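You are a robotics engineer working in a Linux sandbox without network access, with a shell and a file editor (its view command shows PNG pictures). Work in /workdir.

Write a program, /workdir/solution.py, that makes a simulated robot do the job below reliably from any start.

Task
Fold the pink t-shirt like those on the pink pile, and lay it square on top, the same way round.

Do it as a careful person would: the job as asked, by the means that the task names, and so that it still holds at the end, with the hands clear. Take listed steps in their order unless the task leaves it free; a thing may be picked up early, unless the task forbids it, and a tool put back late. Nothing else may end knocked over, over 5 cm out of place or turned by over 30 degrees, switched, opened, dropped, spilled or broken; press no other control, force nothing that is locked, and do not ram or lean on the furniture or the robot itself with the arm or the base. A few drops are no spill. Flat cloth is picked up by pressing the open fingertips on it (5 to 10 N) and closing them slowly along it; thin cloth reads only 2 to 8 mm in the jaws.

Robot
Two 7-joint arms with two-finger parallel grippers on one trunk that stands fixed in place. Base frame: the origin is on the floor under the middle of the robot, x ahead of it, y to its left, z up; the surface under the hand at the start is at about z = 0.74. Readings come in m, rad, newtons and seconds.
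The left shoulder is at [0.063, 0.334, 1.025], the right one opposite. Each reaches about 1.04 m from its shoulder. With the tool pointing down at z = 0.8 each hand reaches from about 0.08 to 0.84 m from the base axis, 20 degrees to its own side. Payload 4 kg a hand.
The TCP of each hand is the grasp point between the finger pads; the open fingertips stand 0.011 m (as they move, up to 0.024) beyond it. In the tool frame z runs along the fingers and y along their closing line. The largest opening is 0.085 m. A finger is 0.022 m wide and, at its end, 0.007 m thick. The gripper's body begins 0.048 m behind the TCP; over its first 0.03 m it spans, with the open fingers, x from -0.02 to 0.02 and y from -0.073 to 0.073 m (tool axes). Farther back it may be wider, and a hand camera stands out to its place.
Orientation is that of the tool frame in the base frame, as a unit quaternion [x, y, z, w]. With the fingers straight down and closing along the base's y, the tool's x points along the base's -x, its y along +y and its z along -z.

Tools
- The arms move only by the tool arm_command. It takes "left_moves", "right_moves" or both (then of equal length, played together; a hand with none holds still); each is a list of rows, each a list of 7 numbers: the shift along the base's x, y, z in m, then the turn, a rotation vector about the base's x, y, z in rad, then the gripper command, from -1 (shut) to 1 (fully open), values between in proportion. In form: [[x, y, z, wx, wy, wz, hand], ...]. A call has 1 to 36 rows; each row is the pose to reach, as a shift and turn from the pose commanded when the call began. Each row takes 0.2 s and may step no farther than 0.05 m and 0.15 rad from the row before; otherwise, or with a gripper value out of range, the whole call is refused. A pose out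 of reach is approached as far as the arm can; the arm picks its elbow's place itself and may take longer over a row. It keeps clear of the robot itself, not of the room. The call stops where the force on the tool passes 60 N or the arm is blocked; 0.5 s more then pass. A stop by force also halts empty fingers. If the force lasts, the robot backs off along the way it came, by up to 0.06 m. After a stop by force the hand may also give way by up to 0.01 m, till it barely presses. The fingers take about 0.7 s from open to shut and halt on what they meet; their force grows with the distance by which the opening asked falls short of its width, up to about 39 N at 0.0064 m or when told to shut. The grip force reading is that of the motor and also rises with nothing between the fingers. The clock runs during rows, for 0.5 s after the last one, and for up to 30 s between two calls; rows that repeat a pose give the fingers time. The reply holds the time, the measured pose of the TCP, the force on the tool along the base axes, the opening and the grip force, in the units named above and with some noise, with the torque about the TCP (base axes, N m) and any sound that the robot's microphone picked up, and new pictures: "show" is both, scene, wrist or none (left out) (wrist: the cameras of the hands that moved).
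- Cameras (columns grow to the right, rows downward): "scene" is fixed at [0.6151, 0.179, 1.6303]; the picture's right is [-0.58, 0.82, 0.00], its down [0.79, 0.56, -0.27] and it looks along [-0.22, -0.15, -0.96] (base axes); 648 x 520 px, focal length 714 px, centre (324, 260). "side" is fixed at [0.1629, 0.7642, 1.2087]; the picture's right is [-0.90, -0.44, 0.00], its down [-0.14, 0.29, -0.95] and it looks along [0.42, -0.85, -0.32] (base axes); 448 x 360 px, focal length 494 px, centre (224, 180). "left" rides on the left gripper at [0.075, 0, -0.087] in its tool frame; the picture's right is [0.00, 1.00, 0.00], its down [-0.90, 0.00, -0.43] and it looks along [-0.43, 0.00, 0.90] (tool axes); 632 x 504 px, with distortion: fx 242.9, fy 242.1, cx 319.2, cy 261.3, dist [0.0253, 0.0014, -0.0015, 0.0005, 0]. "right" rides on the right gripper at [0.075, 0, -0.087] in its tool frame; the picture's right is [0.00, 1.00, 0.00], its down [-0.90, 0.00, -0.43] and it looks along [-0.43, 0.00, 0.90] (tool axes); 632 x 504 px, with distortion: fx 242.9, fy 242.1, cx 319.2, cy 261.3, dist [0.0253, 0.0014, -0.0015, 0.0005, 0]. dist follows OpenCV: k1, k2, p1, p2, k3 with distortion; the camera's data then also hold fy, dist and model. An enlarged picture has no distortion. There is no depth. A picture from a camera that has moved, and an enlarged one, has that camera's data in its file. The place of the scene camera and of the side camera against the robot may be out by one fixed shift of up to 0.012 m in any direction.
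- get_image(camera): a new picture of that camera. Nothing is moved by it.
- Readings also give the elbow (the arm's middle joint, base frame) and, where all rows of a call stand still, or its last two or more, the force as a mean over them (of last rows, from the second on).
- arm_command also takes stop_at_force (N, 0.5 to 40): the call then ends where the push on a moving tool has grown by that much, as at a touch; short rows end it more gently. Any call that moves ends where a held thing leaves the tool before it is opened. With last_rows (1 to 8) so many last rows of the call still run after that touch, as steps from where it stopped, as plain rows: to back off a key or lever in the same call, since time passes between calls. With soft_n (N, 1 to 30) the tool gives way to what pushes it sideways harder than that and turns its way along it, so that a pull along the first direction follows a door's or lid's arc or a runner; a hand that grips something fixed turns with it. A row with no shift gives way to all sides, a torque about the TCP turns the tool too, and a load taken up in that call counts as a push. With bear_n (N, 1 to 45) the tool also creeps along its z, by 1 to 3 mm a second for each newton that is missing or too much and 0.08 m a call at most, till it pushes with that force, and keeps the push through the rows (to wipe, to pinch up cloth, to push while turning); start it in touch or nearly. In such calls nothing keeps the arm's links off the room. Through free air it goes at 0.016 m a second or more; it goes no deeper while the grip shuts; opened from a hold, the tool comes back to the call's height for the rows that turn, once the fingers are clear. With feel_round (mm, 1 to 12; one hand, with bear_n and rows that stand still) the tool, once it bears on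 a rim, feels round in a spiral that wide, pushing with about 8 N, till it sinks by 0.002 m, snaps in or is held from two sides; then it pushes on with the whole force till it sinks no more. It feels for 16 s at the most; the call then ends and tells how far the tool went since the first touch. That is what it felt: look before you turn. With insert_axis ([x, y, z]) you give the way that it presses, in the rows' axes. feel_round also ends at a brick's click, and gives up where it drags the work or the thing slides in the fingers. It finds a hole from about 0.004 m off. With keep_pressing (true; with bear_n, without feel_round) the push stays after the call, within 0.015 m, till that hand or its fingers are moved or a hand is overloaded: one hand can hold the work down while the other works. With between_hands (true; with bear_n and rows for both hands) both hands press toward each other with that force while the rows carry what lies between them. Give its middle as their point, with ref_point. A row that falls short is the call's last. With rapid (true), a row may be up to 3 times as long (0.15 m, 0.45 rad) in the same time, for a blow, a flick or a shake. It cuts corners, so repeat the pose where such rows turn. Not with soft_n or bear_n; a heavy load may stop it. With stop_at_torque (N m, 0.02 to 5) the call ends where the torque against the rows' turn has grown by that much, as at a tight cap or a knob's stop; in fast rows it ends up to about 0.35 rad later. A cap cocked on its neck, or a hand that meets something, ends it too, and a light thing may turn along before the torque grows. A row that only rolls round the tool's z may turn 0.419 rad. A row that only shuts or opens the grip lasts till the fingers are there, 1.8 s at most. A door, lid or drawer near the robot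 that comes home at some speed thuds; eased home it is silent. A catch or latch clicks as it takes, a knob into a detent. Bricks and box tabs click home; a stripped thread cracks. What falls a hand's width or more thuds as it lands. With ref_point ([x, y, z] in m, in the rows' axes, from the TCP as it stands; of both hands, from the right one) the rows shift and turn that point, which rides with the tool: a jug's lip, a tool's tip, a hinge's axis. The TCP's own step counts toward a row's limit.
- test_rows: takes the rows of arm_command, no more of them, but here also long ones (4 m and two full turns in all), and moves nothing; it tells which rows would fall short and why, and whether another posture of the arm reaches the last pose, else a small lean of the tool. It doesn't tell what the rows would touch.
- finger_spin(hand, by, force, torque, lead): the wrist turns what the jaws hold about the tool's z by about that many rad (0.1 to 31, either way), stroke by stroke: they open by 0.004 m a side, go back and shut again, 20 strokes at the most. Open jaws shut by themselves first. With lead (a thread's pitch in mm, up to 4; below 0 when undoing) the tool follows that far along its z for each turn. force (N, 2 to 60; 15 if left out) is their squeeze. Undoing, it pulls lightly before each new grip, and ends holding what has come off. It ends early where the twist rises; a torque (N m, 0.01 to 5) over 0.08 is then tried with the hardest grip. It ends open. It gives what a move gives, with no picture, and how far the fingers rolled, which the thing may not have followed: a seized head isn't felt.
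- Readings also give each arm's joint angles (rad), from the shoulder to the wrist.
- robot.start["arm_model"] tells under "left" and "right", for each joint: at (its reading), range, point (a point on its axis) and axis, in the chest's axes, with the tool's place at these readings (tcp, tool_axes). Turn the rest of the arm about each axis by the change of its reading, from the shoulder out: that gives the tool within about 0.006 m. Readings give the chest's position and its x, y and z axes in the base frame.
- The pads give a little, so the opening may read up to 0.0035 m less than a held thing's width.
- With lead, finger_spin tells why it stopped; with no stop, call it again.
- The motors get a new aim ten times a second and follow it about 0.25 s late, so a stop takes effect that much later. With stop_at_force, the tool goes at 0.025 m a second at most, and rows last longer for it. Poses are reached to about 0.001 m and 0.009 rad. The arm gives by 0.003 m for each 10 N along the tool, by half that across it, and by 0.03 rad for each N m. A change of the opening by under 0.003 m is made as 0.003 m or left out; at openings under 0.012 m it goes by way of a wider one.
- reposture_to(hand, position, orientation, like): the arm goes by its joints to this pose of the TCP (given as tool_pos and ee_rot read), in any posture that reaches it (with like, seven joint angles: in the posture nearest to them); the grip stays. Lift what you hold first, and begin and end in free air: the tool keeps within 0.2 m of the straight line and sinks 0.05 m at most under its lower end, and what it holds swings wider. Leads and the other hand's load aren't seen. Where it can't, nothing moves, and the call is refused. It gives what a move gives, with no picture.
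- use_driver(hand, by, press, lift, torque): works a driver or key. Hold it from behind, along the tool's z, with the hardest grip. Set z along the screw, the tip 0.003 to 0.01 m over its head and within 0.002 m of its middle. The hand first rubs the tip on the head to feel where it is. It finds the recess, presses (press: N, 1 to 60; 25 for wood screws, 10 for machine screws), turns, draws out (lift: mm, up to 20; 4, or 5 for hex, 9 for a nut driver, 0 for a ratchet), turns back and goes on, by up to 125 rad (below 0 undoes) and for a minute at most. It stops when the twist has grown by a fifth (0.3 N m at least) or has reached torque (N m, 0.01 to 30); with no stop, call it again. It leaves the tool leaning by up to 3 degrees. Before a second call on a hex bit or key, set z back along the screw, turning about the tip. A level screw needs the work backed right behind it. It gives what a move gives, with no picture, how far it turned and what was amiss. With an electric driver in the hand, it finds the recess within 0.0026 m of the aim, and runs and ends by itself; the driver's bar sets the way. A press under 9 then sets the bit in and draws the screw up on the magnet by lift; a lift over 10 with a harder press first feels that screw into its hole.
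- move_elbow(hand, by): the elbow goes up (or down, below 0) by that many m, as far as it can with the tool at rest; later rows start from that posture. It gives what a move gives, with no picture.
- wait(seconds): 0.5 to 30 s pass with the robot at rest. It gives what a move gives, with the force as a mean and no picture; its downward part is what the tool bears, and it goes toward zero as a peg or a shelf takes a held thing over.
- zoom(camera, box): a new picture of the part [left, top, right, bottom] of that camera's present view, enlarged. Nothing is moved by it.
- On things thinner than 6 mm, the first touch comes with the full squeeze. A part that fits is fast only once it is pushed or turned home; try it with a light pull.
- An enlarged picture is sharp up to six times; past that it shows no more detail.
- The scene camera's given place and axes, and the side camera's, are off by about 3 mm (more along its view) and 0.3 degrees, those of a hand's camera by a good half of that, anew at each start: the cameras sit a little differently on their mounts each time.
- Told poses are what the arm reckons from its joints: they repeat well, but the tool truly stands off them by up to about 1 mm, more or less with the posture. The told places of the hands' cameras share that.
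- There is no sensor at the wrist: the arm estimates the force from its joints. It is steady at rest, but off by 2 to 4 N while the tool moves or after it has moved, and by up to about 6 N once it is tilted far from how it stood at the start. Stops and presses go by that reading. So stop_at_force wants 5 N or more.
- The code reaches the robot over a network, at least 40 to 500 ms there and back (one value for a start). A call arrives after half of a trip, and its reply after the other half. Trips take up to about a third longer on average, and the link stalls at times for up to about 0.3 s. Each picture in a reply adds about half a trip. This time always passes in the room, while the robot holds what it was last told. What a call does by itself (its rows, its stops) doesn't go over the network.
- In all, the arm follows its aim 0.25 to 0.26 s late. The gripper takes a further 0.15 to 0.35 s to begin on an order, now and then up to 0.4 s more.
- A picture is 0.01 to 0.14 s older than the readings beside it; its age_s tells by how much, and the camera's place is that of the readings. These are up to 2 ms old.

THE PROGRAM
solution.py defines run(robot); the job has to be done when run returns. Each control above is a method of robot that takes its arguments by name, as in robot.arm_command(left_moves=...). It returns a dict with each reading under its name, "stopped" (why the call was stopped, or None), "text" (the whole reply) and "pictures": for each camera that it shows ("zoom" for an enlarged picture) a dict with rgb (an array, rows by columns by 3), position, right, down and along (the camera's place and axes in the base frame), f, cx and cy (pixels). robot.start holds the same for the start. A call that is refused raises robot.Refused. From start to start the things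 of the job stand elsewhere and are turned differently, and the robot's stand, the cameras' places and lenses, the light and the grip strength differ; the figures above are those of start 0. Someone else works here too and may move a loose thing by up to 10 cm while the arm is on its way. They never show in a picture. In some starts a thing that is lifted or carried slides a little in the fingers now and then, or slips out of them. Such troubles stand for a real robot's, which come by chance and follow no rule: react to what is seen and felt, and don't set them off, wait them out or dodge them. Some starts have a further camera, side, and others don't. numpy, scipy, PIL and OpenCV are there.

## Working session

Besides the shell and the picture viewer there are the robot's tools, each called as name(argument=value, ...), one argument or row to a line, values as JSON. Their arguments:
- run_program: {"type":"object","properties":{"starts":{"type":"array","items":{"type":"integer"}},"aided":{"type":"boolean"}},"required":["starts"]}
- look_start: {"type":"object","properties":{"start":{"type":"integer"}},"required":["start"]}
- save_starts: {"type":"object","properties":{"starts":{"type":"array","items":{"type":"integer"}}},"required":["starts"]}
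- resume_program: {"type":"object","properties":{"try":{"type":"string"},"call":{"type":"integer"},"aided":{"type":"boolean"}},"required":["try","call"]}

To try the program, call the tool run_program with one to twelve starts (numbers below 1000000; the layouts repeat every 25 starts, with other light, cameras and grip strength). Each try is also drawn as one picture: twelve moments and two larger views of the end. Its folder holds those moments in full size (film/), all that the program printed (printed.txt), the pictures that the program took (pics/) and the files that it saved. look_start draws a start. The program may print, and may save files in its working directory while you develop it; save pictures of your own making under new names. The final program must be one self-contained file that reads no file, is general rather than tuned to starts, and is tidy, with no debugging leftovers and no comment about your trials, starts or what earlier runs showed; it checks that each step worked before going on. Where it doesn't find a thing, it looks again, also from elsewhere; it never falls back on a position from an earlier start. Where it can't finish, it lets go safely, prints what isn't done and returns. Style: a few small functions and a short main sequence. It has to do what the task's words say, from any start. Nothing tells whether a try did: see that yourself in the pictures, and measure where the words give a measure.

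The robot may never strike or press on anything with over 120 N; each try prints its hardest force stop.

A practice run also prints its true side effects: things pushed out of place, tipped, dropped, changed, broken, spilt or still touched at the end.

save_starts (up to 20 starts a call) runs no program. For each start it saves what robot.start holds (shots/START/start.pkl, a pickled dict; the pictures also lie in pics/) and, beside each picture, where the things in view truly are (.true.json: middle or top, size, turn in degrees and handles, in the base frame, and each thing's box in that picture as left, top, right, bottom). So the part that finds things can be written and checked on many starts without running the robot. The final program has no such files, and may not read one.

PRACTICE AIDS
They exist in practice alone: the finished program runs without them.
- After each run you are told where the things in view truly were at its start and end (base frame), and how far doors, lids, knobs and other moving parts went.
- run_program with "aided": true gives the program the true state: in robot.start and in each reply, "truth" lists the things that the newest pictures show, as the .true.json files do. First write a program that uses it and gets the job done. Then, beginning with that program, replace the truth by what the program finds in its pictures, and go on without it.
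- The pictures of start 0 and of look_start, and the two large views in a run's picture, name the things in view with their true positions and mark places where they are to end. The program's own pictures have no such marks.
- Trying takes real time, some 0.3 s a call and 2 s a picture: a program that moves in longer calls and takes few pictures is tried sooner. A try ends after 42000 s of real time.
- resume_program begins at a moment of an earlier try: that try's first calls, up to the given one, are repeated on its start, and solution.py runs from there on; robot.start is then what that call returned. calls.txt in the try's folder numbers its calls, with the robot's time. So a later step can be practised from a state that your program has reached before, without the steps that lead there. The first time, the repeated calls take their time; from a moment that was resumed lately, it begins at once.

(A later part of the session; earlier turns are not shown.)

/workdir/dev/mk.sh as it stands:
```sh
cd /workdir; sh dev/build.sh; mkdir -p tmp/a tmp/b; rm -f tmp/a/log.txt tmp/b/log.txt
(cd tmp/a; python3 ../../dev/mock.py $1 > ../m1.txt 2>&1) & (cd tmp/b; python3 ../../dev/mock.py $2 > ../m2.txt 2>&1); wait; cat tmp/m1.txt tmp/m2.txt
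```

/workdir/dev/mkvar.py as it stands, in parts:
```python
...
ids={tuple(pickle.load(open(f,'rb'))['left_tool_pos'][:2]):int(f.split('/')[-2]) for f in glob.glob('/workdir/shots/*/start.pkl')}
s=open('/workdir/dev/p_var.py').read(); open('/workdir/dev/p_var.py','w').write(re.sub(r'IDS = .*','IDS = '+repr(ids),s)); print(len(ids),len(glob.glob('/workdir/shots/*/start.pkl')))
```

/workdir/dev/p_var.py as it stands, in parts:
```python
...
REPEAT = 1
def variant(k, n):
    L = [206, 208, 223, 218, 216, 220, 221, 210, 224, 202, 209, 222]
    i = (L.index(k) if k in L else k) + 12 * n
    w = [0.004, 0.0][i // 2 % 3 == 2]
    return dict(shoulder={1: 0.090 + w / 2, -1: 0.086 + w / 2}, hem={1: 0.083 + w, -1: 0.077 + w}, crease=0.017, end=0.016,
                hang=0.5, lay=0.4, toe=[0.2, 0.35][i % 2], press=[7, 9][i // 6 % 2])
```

```bash
cd /workdir && cat > dev/final.sh <<'EOF'
cd /workdir; cat dev/p_head.py dev/p_vision.py dev/p_motion.py dev/p_task.py | grep -vE '^\s*(log|keep|snap|next_variant)\(' > solution.py
EOF
python3 - <<'EOF'
s=open('/workdir/dev/p_var.py').read(); open('/workdir/dev/p_var.py','w').write(s[:s.index('def variant')]+"def variant(k, n):\n    return {}\n")
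EOF
time sh dev/mk.sh "218 216 208" "221 104 210" | grep -v q7; grep -E "^(push|returned|check|swing|plan|grip|packet)" tmp/a/log.txt tmp/b/log.txt | cut -c1-190; grep -h ^plan runs/019_start{218,216,208,221,210}/log.txt
```

```text
== start 218
   pushed [0.01377273 0.32971247]
   pushed [-0.01332986 -0.32965392]
The t-shirt lies folded on the pile.
   pile err [0.23 0.03] clock 201 stage 8 pics 27 cpu 29
== start 216
   !! stage 7 t 145.8 slack -0.051 gap 0.049 [ 0.61 -0.19  1.03] [ 0.61 -0.31  1.03]
The t-shirt lies folded on the pile.
   pile err [0.11 0.26] clock 172 stage 8 pics 25 cpu 31
== start 208
The t-shirt lies folded on the pile.
   pile err [0.22 0.27] clock 168 stage 8 pics 25 cpu 31
== start 221
   pushed [0.02541985 0.20845583]
   pushed [-0.0251542  -0.20868874]
The t-shirt lies folded on the pile.
   pile err [-0.02 -0.18] clock 199 stage 8 pics 26 cpu 28
== start 104
   pushed [-0.05674533  0.27418966]
   pushed [ 0.05705035 -0.27428523]
The t-shirt lies folded on the pile.
   pile err [ 0.2  -0.14] clock 197 stage 8 pics 26 cpu 33
== start 210
   !! stage 7 t 140.0 slack -0.021 gap 0.043 [ 0.58 -0.09  1.03] [ 0.59 -0.22  1.03]
The t-shirt lies folded on the pile.
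   pile err [0.03 0.41] clock 166 stage 8 pics 24 cpu 33
tmp/a/log.txt:plan 0.6470000147819519 [0.838, 0.0, 0.0] ('left', 'right')
tmp/a/log.txt:packet [0.741, -0.005, -3.142] [0.188, 0.252] 0.932
tmp/a/log.txt:push [0.014, 0.33]
tmp/a/log.txt:swing -1.3 0.12 [5.6, 5.7, 6.7, 4.9, 4.8, 3.8, 4.2, 3.3, 2.9, 6.3, 6.1, 5.2, 7.1, 7.8, 8.3, 8.1, 7.9, 8.7]
tmp/a/log.txt:packet [0.526, 0.067, 1.841] [0.183, 0.258] 0.927
tmp/a/log.txt:grip 0.006 0.006 [0.27, 0.578, 0.16] [0.27, 0.096, 0.027]
tmp/a/log.txt:check [-0.1, -0.109] [0.097, 0.114] [-0.001, 0.121] 0.043 [-0.098, 0.001] 0.001
tmp/a/log.txt:push [-0.013, -0.33]
tmp/a/log.txt:returned [-0.001, -0.003]
tmp/a/log.txt:plan 0.14300000667572021 [0.748, 0.1, 0.0] ('left', 'right')
tmp/a/log.txt:packet [0.653, 0.094, -3.142] [0.186, 0.252] 0.935
tmp/a/log.txt:swing 1.9 0.12 [6.3, 7.0, 5.5, 6.4, 6.4, 6.4, 5.1, 6.0, 7.1, 4.8, 4.6, 4.5, 4.2, 4.0, 4.4, 5.3, 4.8, 3.9]
tmp/a/log.txt:packet [0.437, -0.039, -1.241] [0.183, 0.258] 0.926
tmp/a/log.txt:grip 0.006 0.006 [-2.362, -0.569, -0.562] [0.33, 0.284, 0.097]
tmp/a/log.txt:check [-0.097, -0.108] [0.1, 0.115] [0.001, 0.122] 0.043 [-0.095, 0.004] 0.001
tmp/a/log.txt:plan 1.2869999408721924 [0.888, 0.06, 0.0] ('left', 'right')
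tmp/a/log.txt:packet [0.792, 0.055, -3.142] [0.188, 0.254] 0.922
tmp/a/log.txt:swing 1.3 0.12 [6.6, 5.6, 5.9, 5.6, 5.2, 5.9, 5.5, 4.7, 3.9, 4.8, 3.9, 3.3, 5.6, 4.3, 3.5, 7.3, 6.4, 6.0]
tmp/a/log.txt:packet [0.577, -0.016, -1.827] [0.184, 0.259] 0.913
tmp/a/log.txt:grip 0.006 0.006 [-0.256, 0.097, -0.025] [-0.256, 0.58, -0.152]
tmp/a/log.txt:check [-0.099, -0.108] [0.098, 0.115] [0.0, 0.122] 0.043 [-0.097, 0.005] 0.001
tmp/b/log.txt:plan 0.49900001287460327 [0.714, -0.099, 0.175] ('left', 'right')
tmp/b/log.txt:packet [0.621, -0.122, -2.976] [0.188, 0.253] 0.918
tmp/b/log.txt:push [0.025, 0.208]
tmp/b/log.txt:swing -1.9 0 [3.5, 4.3, 4.6, 4.7, 5.4, 5.3, 6.0, 6.6, 8.0, 30.2, 24.4, 21.2, 30.5, 14.4, 16.4, 27.3, 25.8, 9.2]
tmp/b/log.txt:packet [0.506, -0.007, 1.406] [0.184, 0.257] 0.918
tmp/b/log.txt:grip 0.006 0.006 [-0.165, 0.395, -0.066] [-0.165, -0.099, 0.016]
tmp/b/log.txt:check [-0.096, -0.109] [0.101, 0.114] [0.004, 0.121] 0.043 [-0.094, 0.003] 0.001
tmp/b/log.txt:push [-0.025, -0.209]
tmp/b/log.txt:returned [0.003, -0.002]
tmp/b/log.txt:plan 0.8980000019073486 [0.838, -0.16, 0.0] ('left', 'right')
tmp/b/log.txt:packet [0.742, -0.165, -3.142] [0.188, 0.254] 0.924
tmp/b/log.txt:push [-0.057, 0.274]
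tmp/b/log.txt:swing -1.9 0.12 [3.1, 2.4, 2.2, 2.6, 2.3, 2.6, 3.5, 3.6, 4.7, 10.1, 12.1, 13.8, 15.2, 11.6, 13.9, 23.5, 17.2, 14.6]
tmp/b/log.txt:packet [0.527, -0.034, 1.243] [0.184, 0.259] 0.909
tmp/b/log.txt:grip 0.006 0.006 [-0.328, 0.473, -0.161] [-0.328, 0.0, -0.0]
tmp/b/log.txt:check [-0.096, -0.108] [0.1, 0.114] [0.002, 0.122] 0.043 [0.099, 0.002] 0.001
tmp/b/log.txt:push [0.057, -0.274]
tmp/b/log.txt:returned [-0.001, -0.002]
tmp/b/log.txt:plan 0.4959999918937683 [0.748, 0.22, 0.0] ('left', 'right')
tmp/b/log.txt:packet [0.653, 0.213, -3.142] [0.188, 0.256] 0.918
tmp/b/log.txt:swing 1.9 0.06 [12.6, 11.0, 10.1, 8.9, 11.1, 8.7, 10.7, 11.8, 10.9, 5.0, 5.1, 6.3, 2.9, 3.0, 3.4, 3.0, 2.4, 2.9]
tmp/b/log.txt:packet [0.497, 0.081, -1.243] [0.185, 0.26] 0.908
tmp/b/log.txt:grip 0.006 0.006 [-2.814, -0.0, -0.0] [0.328, 0.852, 0.29]
tmp/b/log.txt:check [-0.098, -0.107] [0.098, 0.115] [0.0, 0.123] 0.043 [-0.097, 0.003] 0.001
plan 0.7279999852180481 [0.848, 0.0, 0.0] ('left', 'right')
plan 0.18400000035762787 [0.748, 0.1, 0.0] ('left', 'right')
plan 0.14000000059604645 [0.748, 0.1, 0.0] ('left', 'right')
plan 0.14800000190734863 [0.748, 0.1, 0.0] ('left', 'right')
plan 1.4620000123977661 [0.898, 0.06, 0.0] ('left', 'right')
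plan 0.14000000059604645 [0.748, -0.1, 0.0] ('left', 'right')
plan 0.6060000061988831 [0.748, 0.22, 0.0] ('left', 'right')
real	1m34.556s
user	2m52.646s
sys	0m10.702s
```

```bash
cd /workdir && cat dev/build.sh dev/final.sh && wc -l dev/p_*.py && cat dev/p_head.py dev/p_vision.py
```

```text
cd /workdir; cat dev/p_head.py dev/p_vision.py dev/p_motion.py dev/p_task.py dev/p_debug.py dev/p_var.py > solution.py
cd /workdir; cat dev/p_head.py dev/p_vision.py dev/p_motion.py dev/p_task.py | grep -vE '^\s*(log|keep|snap|next_variant)\(' > solution.py
   50 dev/p_debug.py
   88 dev/p_head.py
  322 dev/p_motion.py
  615 dev/p_task.py
    4 dev/p_var.py
  238 dev/p_vision.py
 1317 total
"""Shake out the pink t-shirt, fold it like those on the pile and lay it on top."""
import contextlib

import cv2
import numpy as np
from scipy import ndimage, optimize
from scipy.spatial.transform import Rotation

HANDS = ('left', 'right')
EITHER_WAY = (HANDS, HANDS[::-1])
OTHER = {'left': 'right', 'right': 'left'}
SIDE = {'left': 1.0, 'right': -1.0}
SHOULDER = {h: np.array([0.063, 0.334 * SIDE[h], 1.025]) for h in HANDS}
UPPER_ARM, FOREARM, WRIST_TO_TCP = 0.421, 0.315, 0.31
OPEN, PINCH = 0.085, 0.04
TABLE = 0.74
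UP = np.array([0.0, 0.0, 1.0])

# The top view's grid in the base frame.
CELL, ORIGIN, GRID = 0.002, np.array([0.1, -1.1]), (520, 1050)

# Half of the t-shirt's outline: across from its middle, and up from its collar.
PATTERN = np.array([(0, -0.019), (0.03, -0.014), (0.0575, 0), (0.067, -0.01), (0.15, -0.047), (0.21, -0.088),
                    (0.269, -0.136), (0.209, -0.2245), (0.168, -0.205), (0.165, -0.475), (0, -0.475)])
FOLDED = np.array([0.205, 0.232])


class Setback(Exception):
    """A step did not work out; the job goes on from a fresh look."""


def unit(v):
    return np.asarray(v, float) / (np.linalg.norm(v) + 1e-12)


def heading(a):
    return np.array([np.cos(a), np.sin(a)])


def angle(v):
    return np.arctan2(v[1], v[0])


def wrap(a, period=2 * np.pi):
    return (a + period / 2) % period - period / 2


def placed(frame, points):
    """Points given across and along a frame (x, y, heading), in the base frame."""
    along = heading(frame[2])
    return frame[:2] + np.asarray(points, float) @ np.array([[along[1], -along[0]], along])


def within(frame, points):
    along = heading(frame[2])
    return (np.asarray(points, float) - frame[:2]) @ np.array([[along[1], -along[0]], along]).T


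def direction(frame, way):
    return unit(placed(frame, way) - frame[:2])


def turned(vector, by):
    return np.linalg.norm(vector) * heading(angle(vector) + by)


def least(plans):
    """Of plans that begin with their cost, the cheapest."""
    return min(plans, key=lambda plan: plan[0])


def both_halves(half):
    return np.vstack([half[::-1] * [-1, 1], half])


def spaced(corners, step):
    """Points along a chain of straight lines, and the normals to their left."""
    points, normals = [], []
    for a, b in zip(corners[:-1], corners[1:]):
        count = int(round(np.linalg.norm(b - a) / step))
        points += [a + (b - a) * (k + 0.5) / count for k in range(count)]
        normals += [heading(angle(b - a) + np.pi / 2)] * count
    return np.array(points), np.array(normals)


def rectangle(size):
    return np.array([(-1, 1), (1, 1), (1, -1), (-1, -1), (-1, 1)]) * size / 2


# ---------------------------------------------------------------- seeing

def to_cell(points):
    return (np.asarray(points) - ORIGIN) / CELL


def cells_of(mask):
    return np.argwhere(mask) * CELL + ORIGIN


def lookup(field, points):
    return ndimage.map_coordinates(field, np.moveaxis(to_cell(points), -1, 0), order=1, mode='nearest')


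def polygon(corners):
    mask = np.zeros(GRID, np.uint8)
    return cv2.fillPoly(mask, [np.round(to_cell(corners)[:, ::-1] * 8).astype(np.int32)], 1, shift=3) > 0


def footprint(frame, margin=0.0):
    """The cells that a folded t-shirt covers, with a margin around them."""
    return polygon(placed(frame, rectangle(FOLDED + 2 * margin)))


def depth_in(mask):
    """Distance to the mask's edge, positive inside."""
    inside, outside = (cv2.distanceTransform(m.astype(np.uint8), cv2.DIST_L2, 5) for m in (mask, ~mask))
    return np.where(mask, inside - 0.5, 0.5 - outside).clip(-500, 500) * CELL


def largest(mask):
    labels, count = ndimage.label(mask)
    return labels == 1 + np.argmax(np.bincount(labels.ravel())[1:]) if count else mask


def contour(mask):
    chains, _ = cv2.findContours(mask.astype(np.uint8), cv2.RETR_EXTERNAL, cv2.CHAIN_APPROX_NONE)
    return max(chains, key=len)[:, 0, ::-1] * CELL + ORIGIN


def area(mask):
    return mask.sum() * CELL ** 2


def from_above(picture, z):
    """A hand camera's picture laid on the plane at height z, and how well it shows each cell."""
    axes = np.array([picture['right'], picture['down'], picture['along']], np.float32)
    cells = np.moveaxis(np.indices(GRID), 0, -1) * CELL + ORIGIN
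    rays = (np.dstack([cells, np.full(GRID, z)]) - picture['position']).astype(np.float32)
    x, y, depth = np.moveaxis(rays @ axes.T, -1, 0)
    x, y = (np.clip(v / np.maximum(depth, 1e-3), -3, 3) for v in (x, y))
    k1, k2, p1, p2, k3 = picture.get('dist', np.zeros(5))
    r2 = x * x + y * y
    radial = 1 + r2 * (k1 + r2 * (k2 + r2 * k3))
    column = picture['cx'] + picture['f'] * (x * radial + 2 * p1 * x * y + p2 * (r2 + 2 * x * x))
    row = picture['cy'] + picture.get('fy', picture['f']) * (y * radial + p1 * (r2 + 2 * y * y) + 2 * p2 * x * y)
    clear_of_fingers = y < 0.13
    seen = (depth > 0.05) & (column > 2) & (column < picture['rgb'].shape[1] - 3) & (row > 2) & clear_of_fingers
    rgb = cv2.remap(picture['rgb'].astype(np.float32), column.astype(np.float32), row.astype(np.float32),
                    cv2.INTER_LINEAR)
    return cv2.GaussianBlur(rgb, (0, 0), 0.7), seen * np.abs(rays[..., 2]) / np.linalg.norm(rays, axis=2)


def pinkness(rgb):
    return (rgb[..., 0] + rgb[..., 2] - 2 * rgb[..., 1]) / (rgb.sum(axis=-1) + 30)


def hidden_by(pile, eye, z):
    """The cells at height z that the pile (x, y, heading, top) covers for an eye."""
    base = placed(pile, rectangle(FOLDED + 0.04))
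    top = eye[:2] + (base - eye[:2]) * (eye[2] - z) / (eye[2] - pile[3])
    return polygon(cv2.convexHull(np.vstack([base, top]).astype(np.float32))[:, 0])


class View:
    """Where pink cloth lies, pieced together from pictures."""

    def __init__(self, pictures, z=TABLE + 0.005, pile=None):
        best, self.pink = np.zeros(GRID), np.zeros(GRID, bool)
        for picture in pictures:
            rgb, quality = from_above(picture, z)
            if pile is not None:
                quality[hidden_by(pile, picture['position'], z)] = 0
            self.pink = np.where(quality > best, pinkness(rgb) > 0.115, self.pink)
            best = np.maximum(best, quality)
        self.seen = best > 0
        self.cloth = ndimage.binary_opening(ndimage.binary_fill_holes(self.pink))
        self.printed = self.cloth & ~self.pink


def find_table(pictures):
    """The convex patch of table colour around the pink things."""
    found = np.zeros(GRID, bool)
    for picture in pictures:
        rgb, quality = from_above(picture, TABLE)
        away = -depth_in(ndimage.binary_opening((pinkness(rgb) > 0.115) & (quality > 0), iterations=4))
        around = (away > 0.02) & (away < 0.05) & (quality > 0)
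        if around.any():
            ratio = rgb / np.median(rgb[around], axis=0)
            smooth = ndimage.gaussian_gradient_magnitude(np.log(rgb.sum(axis=2) + 10), 2) < 0.02
            alike = (ratio.min(axis=2) > 0.6) & (np.ptp(ratio, axis=2) < 0.16) & smooth & (quality > 0)
            labels, _ = ndimage.label(ndimage.binary_opening(alike, iterations=3))
            votes = np.bincount(labels[around], minlength=2)[1:]
            found |= ndimage.binary_dilation(labels == 1 + np.argmax(votes), iterations=3)
    if not found.any():
        raise Setback('the table is not in sight')
    return polygon(cv2.convexHull(cells_of(found).astype(np.float32))[:, 0])


def misfit(depth, points, normals):
    """How far each point of an outline lies from a cloth's edge that faces the same way."""
    return np.max([np.abs(lookup(depth, points + normals * by) + by) for by in (-0.008, 0.008)], axis=0)


def outline_cost(depth, frames, points, normals, tolerance):
    """For each frame, the mean misfit of an outline that is laid in it."""
    frames = np.atleast_2d(frames)
    turns = np.array([[np.sin(frames[:, 2]), -np.cos(frames[:, 2])], heading(frames[:, 2])])
    spots, faces = (np.einsum('pi,ijf->fpj', v, turns) for v in (points, normals))
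    return np.minimum(misfit(depth, spots + frames[:, None, :2], faces), tolerance).mean(axis=1)


def fit_outline(mask, corners, tolerance=0.015, near=None):
    """The frame that lays an outline best on the mask's edge, anywhere or near a given frame, and its mean misfit."""
    depth, (points, normals) = depth_in(mask), spaced(corners, 0.008)
    guesses = [near]
    if near is None:
        edge = np.vstack([chain[::4, 0, ::-1] for chain in cv2.findContours(
            mask.astype(np.uint8), cv2.RETR_EXTERNAL, cv2.CHAIN_APPROX_NONE)[0]]) * CELL + ORIGIN
        facing = angle([-lookup(slope, edge) for slope in np.gradient(ndimage.gaussian_filter(depth, 4))])
        frames = np.array([(*(spot - placed(np.array([0, 0, turn]), point)), turn)
                           for spot, face in zip(edge, facing) for point, normal in zip(points[::7], normals[::7])
                           for turn in face - angle(normal) + np.pi / 2 + np.array([-0.1, 0.1])])
        guesses = frames[np.argsort(outline_cost(depth, frames, points[::3], normals[::3], tolerance))[:16]]
    steps = np.vstack([np.zeros(3), np.diag([0.008, 0.008, 0.04])])
    best = min((optimize.minimize(lambda frame: outline_cost(depth, frame, points, normals, tolerance)[0], guess,
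                                  method='Nelder-Mead', options={'initial_simplex': guess + steps, 'xatol': 3e-4})
                for guess in guesses), key=lambda fit: fit.fun)
    return np.array([*best.x[:2], wrap(best.x[2])]), best.fun


def box_around(mask, way=0.0):
    """The frame and size of the least rectangle around a mask, headed as nearly as can be along a direction."""
    middle, size, turn = cv2.minAreaRect(cells_of(mask).astype(np.float32))
    quarters = np.round(wrap(way - np.radians(turn + 90)) / (np.pi / 2))
    return (np.array([*middle, wrap(np.radians(turn + 90) + quarters * np.pi / 2)]),
            np.array(size[::-1] if quarters % 2 else size) + CELL)


def find_folded(view):
    """The frame of a folded t-shirt, headed for its collar: the print lies away from that."""
    if area(view.cloth) > 0.03:
        frame, error = fit_outline(view.cloth, rectangle(np.full(2, FOLDED.mean())), 0.02)
        core = (depth_in(view.cloth) > 0.07) & footprint(frame, -0.04)
        mask = view.cloth & (depth_in(core) > -0.078)
        if error < 0.014 and area(view.printed & mask) > 4e-4:
            return box_around(mask, angle(box_around(mask)[0][:2] - cells_of(view.printed & mask).mean(axis=0)))[0]
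    raise Setback('the pile is not in sight')


def height_of_print(pictures, frame):
    """The height at which two pictures agree on the print inside a frame."""
    patch = footprint(frame, -0.025)
    low, high = TABLE, TABLE + 0.1
    for _ in range(2):
        heights = np.linspace(low, high, 9)
        scores = [np.corrcoef([pinkness(from_above(p, z)[0][patch]) for p in pictures])[0, 1] for z in heights]
        z = heights[np.argmax(scores)]
        low, high = z - 0.01, z + 0.01
    return z


def end_toward(mask, spot):
    """The point of a heap that is nearest to a spot beyond it, and the heading in which it sticks out."""
    cells = cells_of(mask)
    tip = cells[np.argmin(np.linalg.norm(cells - spot, axis=1))]
    return tip, angle(tip - cells[np.linalg.norm(cells - tip, axis=1) < 0.04].mean(axis=0))


def sleeve_like(mask):
    """The end of a heap that stands out most between notches, as a sleeve does, and its heading."""
    beyond = -depth_in(depth_in(mask) > min(0.035, 0.8 * depth_in(mask).max())) - 0.035
    notches = (depth_in(depth_in(mask) > -0.04) > 0.042) & ~mask
    labels, count = ndimage.label(mask & (beyond > 0.004))
    found = [(0, *end_toward(mask, SHOULDER['left'][:2]))]
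    for part in (labels == label for label in range(1, count + 1)):
        if area(part) > 1e-4:
            cells, out = cells_of(part), beyond[part]
            tip, root = cells[out > out.max() - 0.006].mean(axis=0), cells[out < out.min() + 0.004].mean(axis=0)
            root = root if np.linalg.norm(tip - root) > 0.005 else cells_of(mask).mean(axis=0)
            found.append((area(part) * (area(notches & (depth_in(part) > -0.03)) + 2e-5), tip, angle(tip - root)))
    return max(found, key=lambda end: end[0])[1:]


def farthest(mask, near, way, radius):
    """The point of the mask's edge, within a radius of a place, that lies farthest along a direction."""
    edge = contour(mask)
    edge = edge[np.linalg.norm(edge - near, axis=1) < radius]
    if not len(edge):
        raise Setback('a corner of the t-shirt is not where it belongs')
    return edge[np.argmax(edge @ way)]


def edge_near(mask, point, way):
    """Where the mask's edge crosses the line through a point, going along a direction."""
    steps = np.arange(-0.05, 0.05, 0.001)
    inside = lookup(mask.astype(float), point + steps[:, None] * way) > 0.5
    if not inside.any():
        raise Setback('an edge of the t-shirt is not where it belongs')
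    return point + steps[inside].max() * way


def shows_front(view, frame):
    return area(view.printed & polygon(placed(frame, rectangle(np.array([0.18, 0.18])) + (0, -0.16)))) > 2e-4


def matches(mask, frame, corners):
    """The share of a stretch of the outline that lies on the mask's edge."""
    points, normals = spaced(corners, 0.004)
    return np.mean(misfit(depth_in(mask), placed(frame, points), placed(frame, normals) - frame[:2]) < 0.015)


def fit_print(printed, motif, way):
    """The frame, headed about that way, in which the points of a motif cover a print best."""
    middle, soft = cells_of(printed).mean(axis=0), ndimage.gaussian_filter(printed.astype(float), 1.5)
    frames = [np.array([*placed(np.array([*middle, turn]), -motif.mean(axis=0)), turn])
              for turn in way + np.arange(-0.6, 0.6, 0.01)]
    return max(frames, key=lambda frame: lookup(soft, placed(frame, motif)).mean())


def bulge(edge):
    """The point of an outline that sticks out farthest from the left or right side, and by how much."""
    beside = np.abs(edge[:, 1]) < 0.1
    sides = [np.median(edge[beside & (edge[:, 0] * side > 0), 0]) for side in (-1, 1)]
    beyond = np.maximum(sides[0] - edge[:, 0], edge[:, 0] - sides[1])
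    widest = edge[np.argmax(beyond)]
    return np.median(edge[np.abs(edge[:, 0] - widest[0]) < 0.004], axis=0), beyond.max()
```

```bash
cd /workdir && cat dev/p_motion.py
```

```text
# ---------------------------------------------------------------- moving
# A pose is x, y, z of the shut fingertips, the heading of the hand's camera, the lean of the fingers toward
# x and y, and the opening.

TIP = 0.0245    # from the TCP to the shut fingertips
CHEST = 0.132   # the least x at which a wrist clears the trunk
ELBOW = 13      # the elbow's place among the balls of an arm's shape
ELBOW_UP = [-0.68, 0.4, 0.0, 1.25, 0.0, 1.5, 0.0]


def leaning(by):
    """The rotation that swings fingers from straight down toward a level direction, by its length."""
    return Rotation.from_rotvec(np.asarray(by) @ [[0, -1, 0], [1, 0, 0]])


def rotation(pose):
    return leaning(pose[..., 4:6]) * Rotation.from_rotvec(pose[..., 3:4] * UP) * Rotation.from_quat([1, 0, 0, 0])


def poses_of(tip, turns, near_yaw, opening):
    """The poses that have these rotations, with their headings as near as can be to a given one."""
    z = np.atleast_2d(turns.apply(UP))
    lean = (heading(angle(z.T)) * np.arccos(np.clip(-z[:, 2], -1, 1))).T
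    yaw = near_yaw + wrap(angle((leaning(-lean) * turns).apply([1, 0, 0]).T) - near_yaw)
    return np.c_[np.tile(tip, (len(z), 1)), yaw, lean, np.full(len(z), opening)]


def tcp(pose):
    return pose[:3] - TIP * rotation(pose).apply(UP)


def shifted(pose, by=(0, 0, 0), opening=None):
    return np.array([*(pose[:3] + by), *pose[3:6], pose[6] if opening is None else opening])


def raised(poses, by):
    return {hand: shifted(pose, by * UP) for hand, pose in poses.items()}


def azimuth(hand, point):
    return angle(np.asarray(point[:2]) - SHOULDER[hand][:2])


def distance(hand, point):
    return np.linalg.norm(np.asarray(point)[..., :2] - SHOULDER[hand][:2], axis=-1)


def arm_shape(hand, poses):
    """For each pose, the reach that is left (below zero if out of reach) and balls that enclose the arm, elbow up."""
    poses = np.atleast_2d(poses)
    x, y, z = np.moveaxis(rotation(poses).as_matrix(), 2, 0)
    tip, shoulder = poses[:, :3], SHOULDER[hand]
    wrist = tip - (TIP + WRIST_TO_TCP) * z
    span = np.linalg.norm(wrist - shoulder, axis=1)
    rise = np.arcsin((wrist - shoulder)[:, 2] / span) + np.arccos(
        np.clip((UPPER_ARM ** 2 + span ** 2 - FOREARM ** 2) / (2 * UPPER_ARM * span), -1, 1))
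    elbow = shoulder + UPPER_ARM * np.c_[(heading(angle((wrist - shoulder).T)) * np.cos(rise)).T, np.sin(rise)]
    bend = np.arccos(np.clip(np.sum((wrist - elbow) * z, axis=1) / FOREARM, -1, 1))
    balls = [(tip - 0.03 * z, 0.02 + poses[:, 6] / 2), (tip - 0.11 * z + 0.075 * x, 0.035),
             (tip - 0.2 * z + 0.05 * x, 0.045)]
    balls += [(tip - 0.09 * z + side * y, 0.035) for side in (-0.035, 0.035)]
    balls += [(tip - back * z, 0.05) for back in (0.15, 0.21, 0.27)]
    balls += [(p, 0.052) for p in (*np.linspace(wrist, elbow, 6), *np.linspace(elbow, shoulder, 6)[1:4])]
    balls += [(np.broadcast_to(shoulder, tip.shape), 0.09)]
    slack = np.min([0.72 - span, span - 0.25, (1.95 - bend) * 0.3, (1.42 - rise) * 0.2, wrist[:, 0] - CHEST], axis=0)
    return slack, np.stack([np.c_[middle, np.broadcast_to(radius, len(poses))] for middle, radius in balls], axis=1)


def gaps_between(left, right):
    """The clearance of each shape of one arm from each shape of the other."""
    left, right = left[:, None, :, None], right[None, :, None, :]
    return np.min(np.linalg.norm(left[..., :3] - right[..., :3], axis=-1) - left[..., 3] - right[..., 3], axis=(2, 3))


def cheapest(options):
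    """Of the (cost, pose) options of each hand, the best that are in reach and keep the arms apart, and their cost."""
    short = {}
    for hand, listed in options.items():
        costs, poses = map(np.array, zip(*listed))
        slack, balls = arm_shape(hand, poses)
        costs = costs + 200 * np.maximum(0, 0.008 - slack)
        best = np.argsort(costs)[:80]
        short[hand] = costs[best], poses[best], balls[best]
    if len(short) == 1:
        return {hand: short[hand][1][0]}, short[hand][0][0]
    left, right = short['left'], short['right']
    total = left[0][:, None] + right[0] + 60 * np.maximum(0, 0.035 - gaps_between(left[2], right[2]))
    i, j = np.unravel_index(np.argmin(total), total.shape)
    return {'left': left[1][i], 'right': right[1][j]}, total[i, j]


def choose(options):
    return cheapest(options)[0]


def pinch_options(hand, point, closing, z=TABLE, opening=PINCH, then=0.0, askew=1.0):
    """Poses with both fingertips on the surface, leaving the wrist room for a turn; askew or leaning ones cost."""
    options = []
    for turn in np.arange(-1.5, 1.51, 0.15):
        for flip in (0, np.pi, -np.pi):
            roll = wrap(closing + np.pi / 2 + turn - azimuth(hand, point), np.pi) + flip
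            yaw, most = azimuth(hand, point) + roll, max(abs(roll), abs(roll + then))
            for lean in np.arange(-0.4, 0.95, 0.1) if most < 2.45 else ():
                back = 0.011 * np.cos(lean) * np.clip(lean / 0.3, -1, 1)
                pose = [*(point + back * heading(yaw)), z + 0.011 * abs(np.sin(lean)), yaw, *(lean * heading(yaw))]
                options.append((askew * abs(turn) + 0.6 * abs(lean) + 0.1 * most, np.array([*pose, opening])))
    return options


def hold_options(hand, point, yaw, lean=(0, 0), opening=0.0):
    """Poses with the fingertips at a point; departing from the lean that is asked for costs."""
    out = heading(azimuth(hand, point))
    yaw = azimuth(hand, point) + np.clip(yaw - azimuth(hand, point), -2.5, 2.5)
    return [(np.hypot(more, aside), np.array([*point, yaw, *(lean + more * out - aside * np.array([0, SIDE[hand]])),
                                              opening]))
            for more in np.arange(-0.6, 1.7, 0.1) for aside in (-0.6, -0.3, 0, 0.2, 0.4)]


def push_options(hand, point, way, easy):
    """Poses with the open fingertips side by side at a point, to push along a direction; other leans cost."""
    yaw = azimuth(hand, point) + wrap(angle(-way) - azimuth(hand, point))
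    options = []
    for lean in np.arange(-0.6, 1, 0.05):
        shut = np.add(point, [*(0.013 * np.sin(lean) * way), 0.011 * abs(np.sin(lean)) - 0.013 * np.cos(lean)])
        options.append((abs(lean - easy), np.array([*shut, yaw, *(lean * way), OPEN])))
    return options


def untwisted(grips, points, turn, along, pitch, toe):
    """Poses that carry two grips on an edge to these points, and their cost.

    For reach, both hands rather pitch farther about the edge than twist the cloth in its plane.
    """
    twists, plans = np.arange(-1.2, 1.21, 0.1), []
    for more in np.arange(-pitch, 1.25 - pitch, 0.1):
        options = {}
        for hand, grip in grips.items():
            sideways = leaning((twists[:, None] + toe * SIDE[hand]) * (along[1], -along[0]))
            turns = leaning((pitch + more) * along) * sideways * Rotation.from_rotvec(turn * UP) * rotation(grip)
            poses = poses_of(points[hand], turns, grip[3] + turn, 0)
            overwound = np.maximum(0, np.abs(poses[:, 3] - azimuth(hand, points[hand])) - 2.5)
            options[hand] = list(zip(2 * np.abs(twists) + 3 * overwound, poses))
        poses, cost = cheapest(options)
        plans.append((poses, cost + 0.4 * abs(more)))
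    return min(plans, key=lambda plan: plan[1])


def shutting(pose, inward, sweep):
    """Rows that wait for the press and shut; in a sweep the hand moves in, so that the inner finger stays put."""
    closing = heading(pose[3] + np.pi / 2)
    shift = np.array([*(closing * (closing @ inward) * pose[6] / 2), 0])
    return [pose] * 2 + [shifted(pose, part * shift, 0) for part in ((0.1, 0.5, 1, 1) if sweep else (0,))]


def view_pose(hand, target, height=0.4, yaw=None):
    """A pose from which the hand's camera has the target in the middle of what the fingers leave free."""
    out = heading(azimuth(hand, target))
    yaw = angle(out) if yaw is None else yaw
    return choose({hand: [(abs(lean), np.array([*(target[:2] - out * height * np.tan(lean)), TABLE + height, yaw,
                                                *(lean * out), OPEN])) for lean in np.arange(-0.4, 1, 0.05)]})[hand]


def rest_pose(hand):
    return np.array([0.42, 0.62 * SIDE[hand], 1.08, 0.6 * SIDE[hand], 0, 0, OPEN])


class Arms:
    """Both arms, moved through poses in the base frame."""

    def __init__(self, robot):
        self.robot, self.reply = robot, robot.start
        self.pose = {hand: self.measured(hand, self.reply[hand + '_grip_width']) for hand in HANDS}

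    def measured(self, hand, opening):
        turn = Rotation.from_quat(self.reply[hand + '_ee_rot'])
        tip = self.reply[hand + '_tool_pos'] + TIP * turn.apply(UP)
        wrist_roll = sum(self.reply[hand + '_joint angles'][4::2])
        return poses_of(tip, turn, azimuth(hand, tip) - SIDE[hand] * wrist_roll, opening)[0]

    def holds(self, hand):
        return self.pose[hand][6] == 0 and 0.0008 < self.reply[hand + '_grip_width'] < 0.02

    def holding(self, points, turn=0.0):
        """Poses that hold the cloth at these points, the hands turned by an angle from how they stand."""
        return choose({hand: hold_options(hand, point, self.pose[hand][3] + turn) for hand, point in points.items()})

    def play(self, rows, **options):
        """One call through a pose per row; tells whether it ran to its end."""
        moves = {}
        for hand, poses in rows.items():
            start, back = tcp(self.pose[hand]), rotation(self.pose[hand]).inv()
            moves[hand + '_moves'] = [np.r_[tcp(p) - start, (rotation(p) * back).as_rotvec(),
                                            np.clip(2 * p[6] / OPEN - 1, -1, 1)].tolist() for p in poses]
        self.reply = self.robot.arm_command(**moves, **options)
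        for hand, poses in rows.items():
            reached = self.measured(hand, poses[-1][6])
            astray = np.linalg.norm((reached - poses[-1])[:6] * (1, 1, 1, 0.08, 0.08, 0.08)) > 0.006
            self.pose[hand] = reached if astray or self.reply['stopped'] or 'bear_n' in options else poses[-1]
        return not self.reply['stopped']

    def move(self, *ways, speed=0.22, pause=0, **options):
        """Through way points, each a pose for one hand or both, at about that speed."""
        rapid = speed > 0.23
        last = {hand: self.pose[hand] for way in ways for hand in way}
        rows = {hand: [] for hand in last}
        for way in ways:
            goal = {**last, **way}
            count = max(max(np.linalg.norm((goal[h] - last[h])[:3]) / (0.2 * speed),
                            (abs(goal[h][3] - last[h][3]) + np.linalg.norm((goal[h] - last[h])[4:6]))
                            / (0.25 if rapid else 0.14), 1) for h in last)
            for hand in last:
                rows[hand] += list(np.linspace(last[hand], goal[hand], int(np.ceil(count)) + 1)[1:])
            last = goal
        for hand in last:
            rows[hand] += [last[hand]] * pause
        if rapid:
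            options['rapid'] = True
        for first in range(0, len(rows[hand]), 36):
            part = {hand: poses[first:first + 36] for hand, poses in rows.items()}
            if not self.play(part, **options):
                return False
            if any(self.pose[hand] is not poses[-1] for hand, poses in part.items()):
                break
        return True

    def carry(self, *ways, **options):
        """Move with cloth in the fingers, past a way point that falls short, and check that the cloth stays."""
        holding = [hand for hand in HANDS if self.pose[hand][6] == 0]
        while ways:
            if not self.move(*ways, **options) or not all(map(self.holds, holding)):
                raise Setback('the t-shirt slipped or caught on the way')
            away = [sum(np.linalg.norm((self.pose[hand] - way[hand])[:3]) for hand in way) for way in ways]
            ways = ways[1 + np.argmin(away):]

    def clearance(self, ways):
        """The least gap between the arms on their way through way points."""
        last, gaps = self.pose, []
        for way in ways:
            goal = {**last, **way}
            gaps += list(np.diag(gaps_between(*(arm_shape(h, np.linspace(last[h], goal[h], 10))[1] for h in HANDS))))
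            last = goal
        return min(gaps)

    def straighten(self, hand):
        """Take an arm whose joints have run to their ends back to its rest, elbow up."""
        self.move({hand: shifted(self.pose[hand], max(0, TABLE + 0.25 - self.pose[hand][2]) * UP)})
        rest = rest_pose(hand)
        with contextlib.suppress(self.robot.Refused):
            self.reply = self.robot.reposture_to(hand=hand, position=tcp(rest).tolist(),
                                                 orientation=rotation(rest).as_quat().tolist(), like=ELBOW_UP)
            self.pose[hand] = self.measured(hand, self.pose[hand][6])

    def lift_elbows(self, hands):
        """Bring back elbows that have swung far aside."""
        for hand in hands:
            off = arm_shape(hand, self.pose[hand])[1][0, ELBOW, :3] - self.reply[hand + '_elbow']
            if np.linalg.norm(off) > 0.13 and off[2] > 0.02:
                self.reply = self.robot.move_elbow(hand=hand, by=off[2] + 0.02)

    def short_of(self, poses, by):
        return [hand for hand, pose in poses.items() if np.linalg.norm((self.pose[hand] - pose)[:3]) > by]

    def half_way(self, hand, goal):
        """A pose half way to a goal, and as far ahead as it takes to pass the hand's own shoulder."""
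        def slack(middle):
            track = [np.linspace(end, middle, 6)[1:] for end in (self.pose[hand], goal)]
            return min(0.005, arm_shape(hand, np.vstack(track))[0].min())

        return max((shifted((self.pose[hand] + goal) / 2, (ahead, 0, 0)) for ahead in (0, 0.06, 0.12, 0.18)), key=slack)

    def go(self, poses):
        """Take empty hands to poses in free air, one after the other if they would meet."""
        for hand in poses:
            if abs(self.reply[hand + '_joint angles'][4]) > 1.9:
                self.straighten(hand)
        for attempt in range(3):
            ways = [{hand: self.half_way(hand, pose) for hand, pose in poses.items()}, poses]
            in_turn = [[{h: way[h]} for h in hands if h in poses for way in ways] for hands in EITHER_WAY]
            self.move(*max([ways] + in_turn, key=lambda order: min(0.02, self.clearance(order))), speed=0.5)
            self.lift_elbows(poses)
            astray = self.short_of(poses, 0.02)
            if not astray:
                return
            for hand in astray if attempt == 1 else ():
                self.straighten(hand)
        raise Setback('a hand did not get where it was sent')

    def pinch(self, poses, inward, sweep=False, thickness=0.0):
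        """Press the open fingertips on the cloth and close them along it.

        A hand that gets less than the thickness tries again, and farther in if it got nothing.
        """
        self.go(raised(poses, 0.08))
        for force, enough in ((7, thickness), (9, thickness), (10, thickness), (10, 0)):
            if not self.move(raised(poses, 0.03), raised(poses, 0.006)):
                raise Setback('a hand met something on its way down')
            self.play({hand: shutting(self.pose[hand], inward, sweep) for hand in poses}, bear_n=force)
            empty = [hand for hand in poses if not self.holds(hand)]
            poses = {h: pose for h, pose in poses.items() if h in empty or self.reply[h + '_grip_width'] < enough}
            if not poses:
                return
            log('again', *[(h, self.reply[h + '_grip_width']) for h in poses])
            self.move(raised(poses, 0.01), pause=2)
            self.move(raised(poses, 0.03))
            poses = {hand: shifted(pose, (*(0.012 * (hand in empty) * inward), 0)) for hand, pose in poses.items()}
        raise Setback('the fingers closed on nothing')

    def release(self, hands=HANDS):
        """Open the fingers and draw them out along their length."""
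        opened = {hand: shifted(self.pose[hand], opening=0.035) for hand in hands}
        self.move(opened)
        clear = {hand: shifted(pose, 0.04 * (UP - rotation(pose).apply(UP))) for hand, pose in opened.items()}
        self.move(choose({h: hold_options(h, pose[:3], pose[3], pose[4:6], pose[6]) for h, pose in clear.items()}))

    def picture(self, hand):
        return self.robot.get_image(camera=hand)['pictures'][hand]

    def pictures(self, poses):
        self.go(poses)
        return [self.picture(hand) for hand in poses]
```

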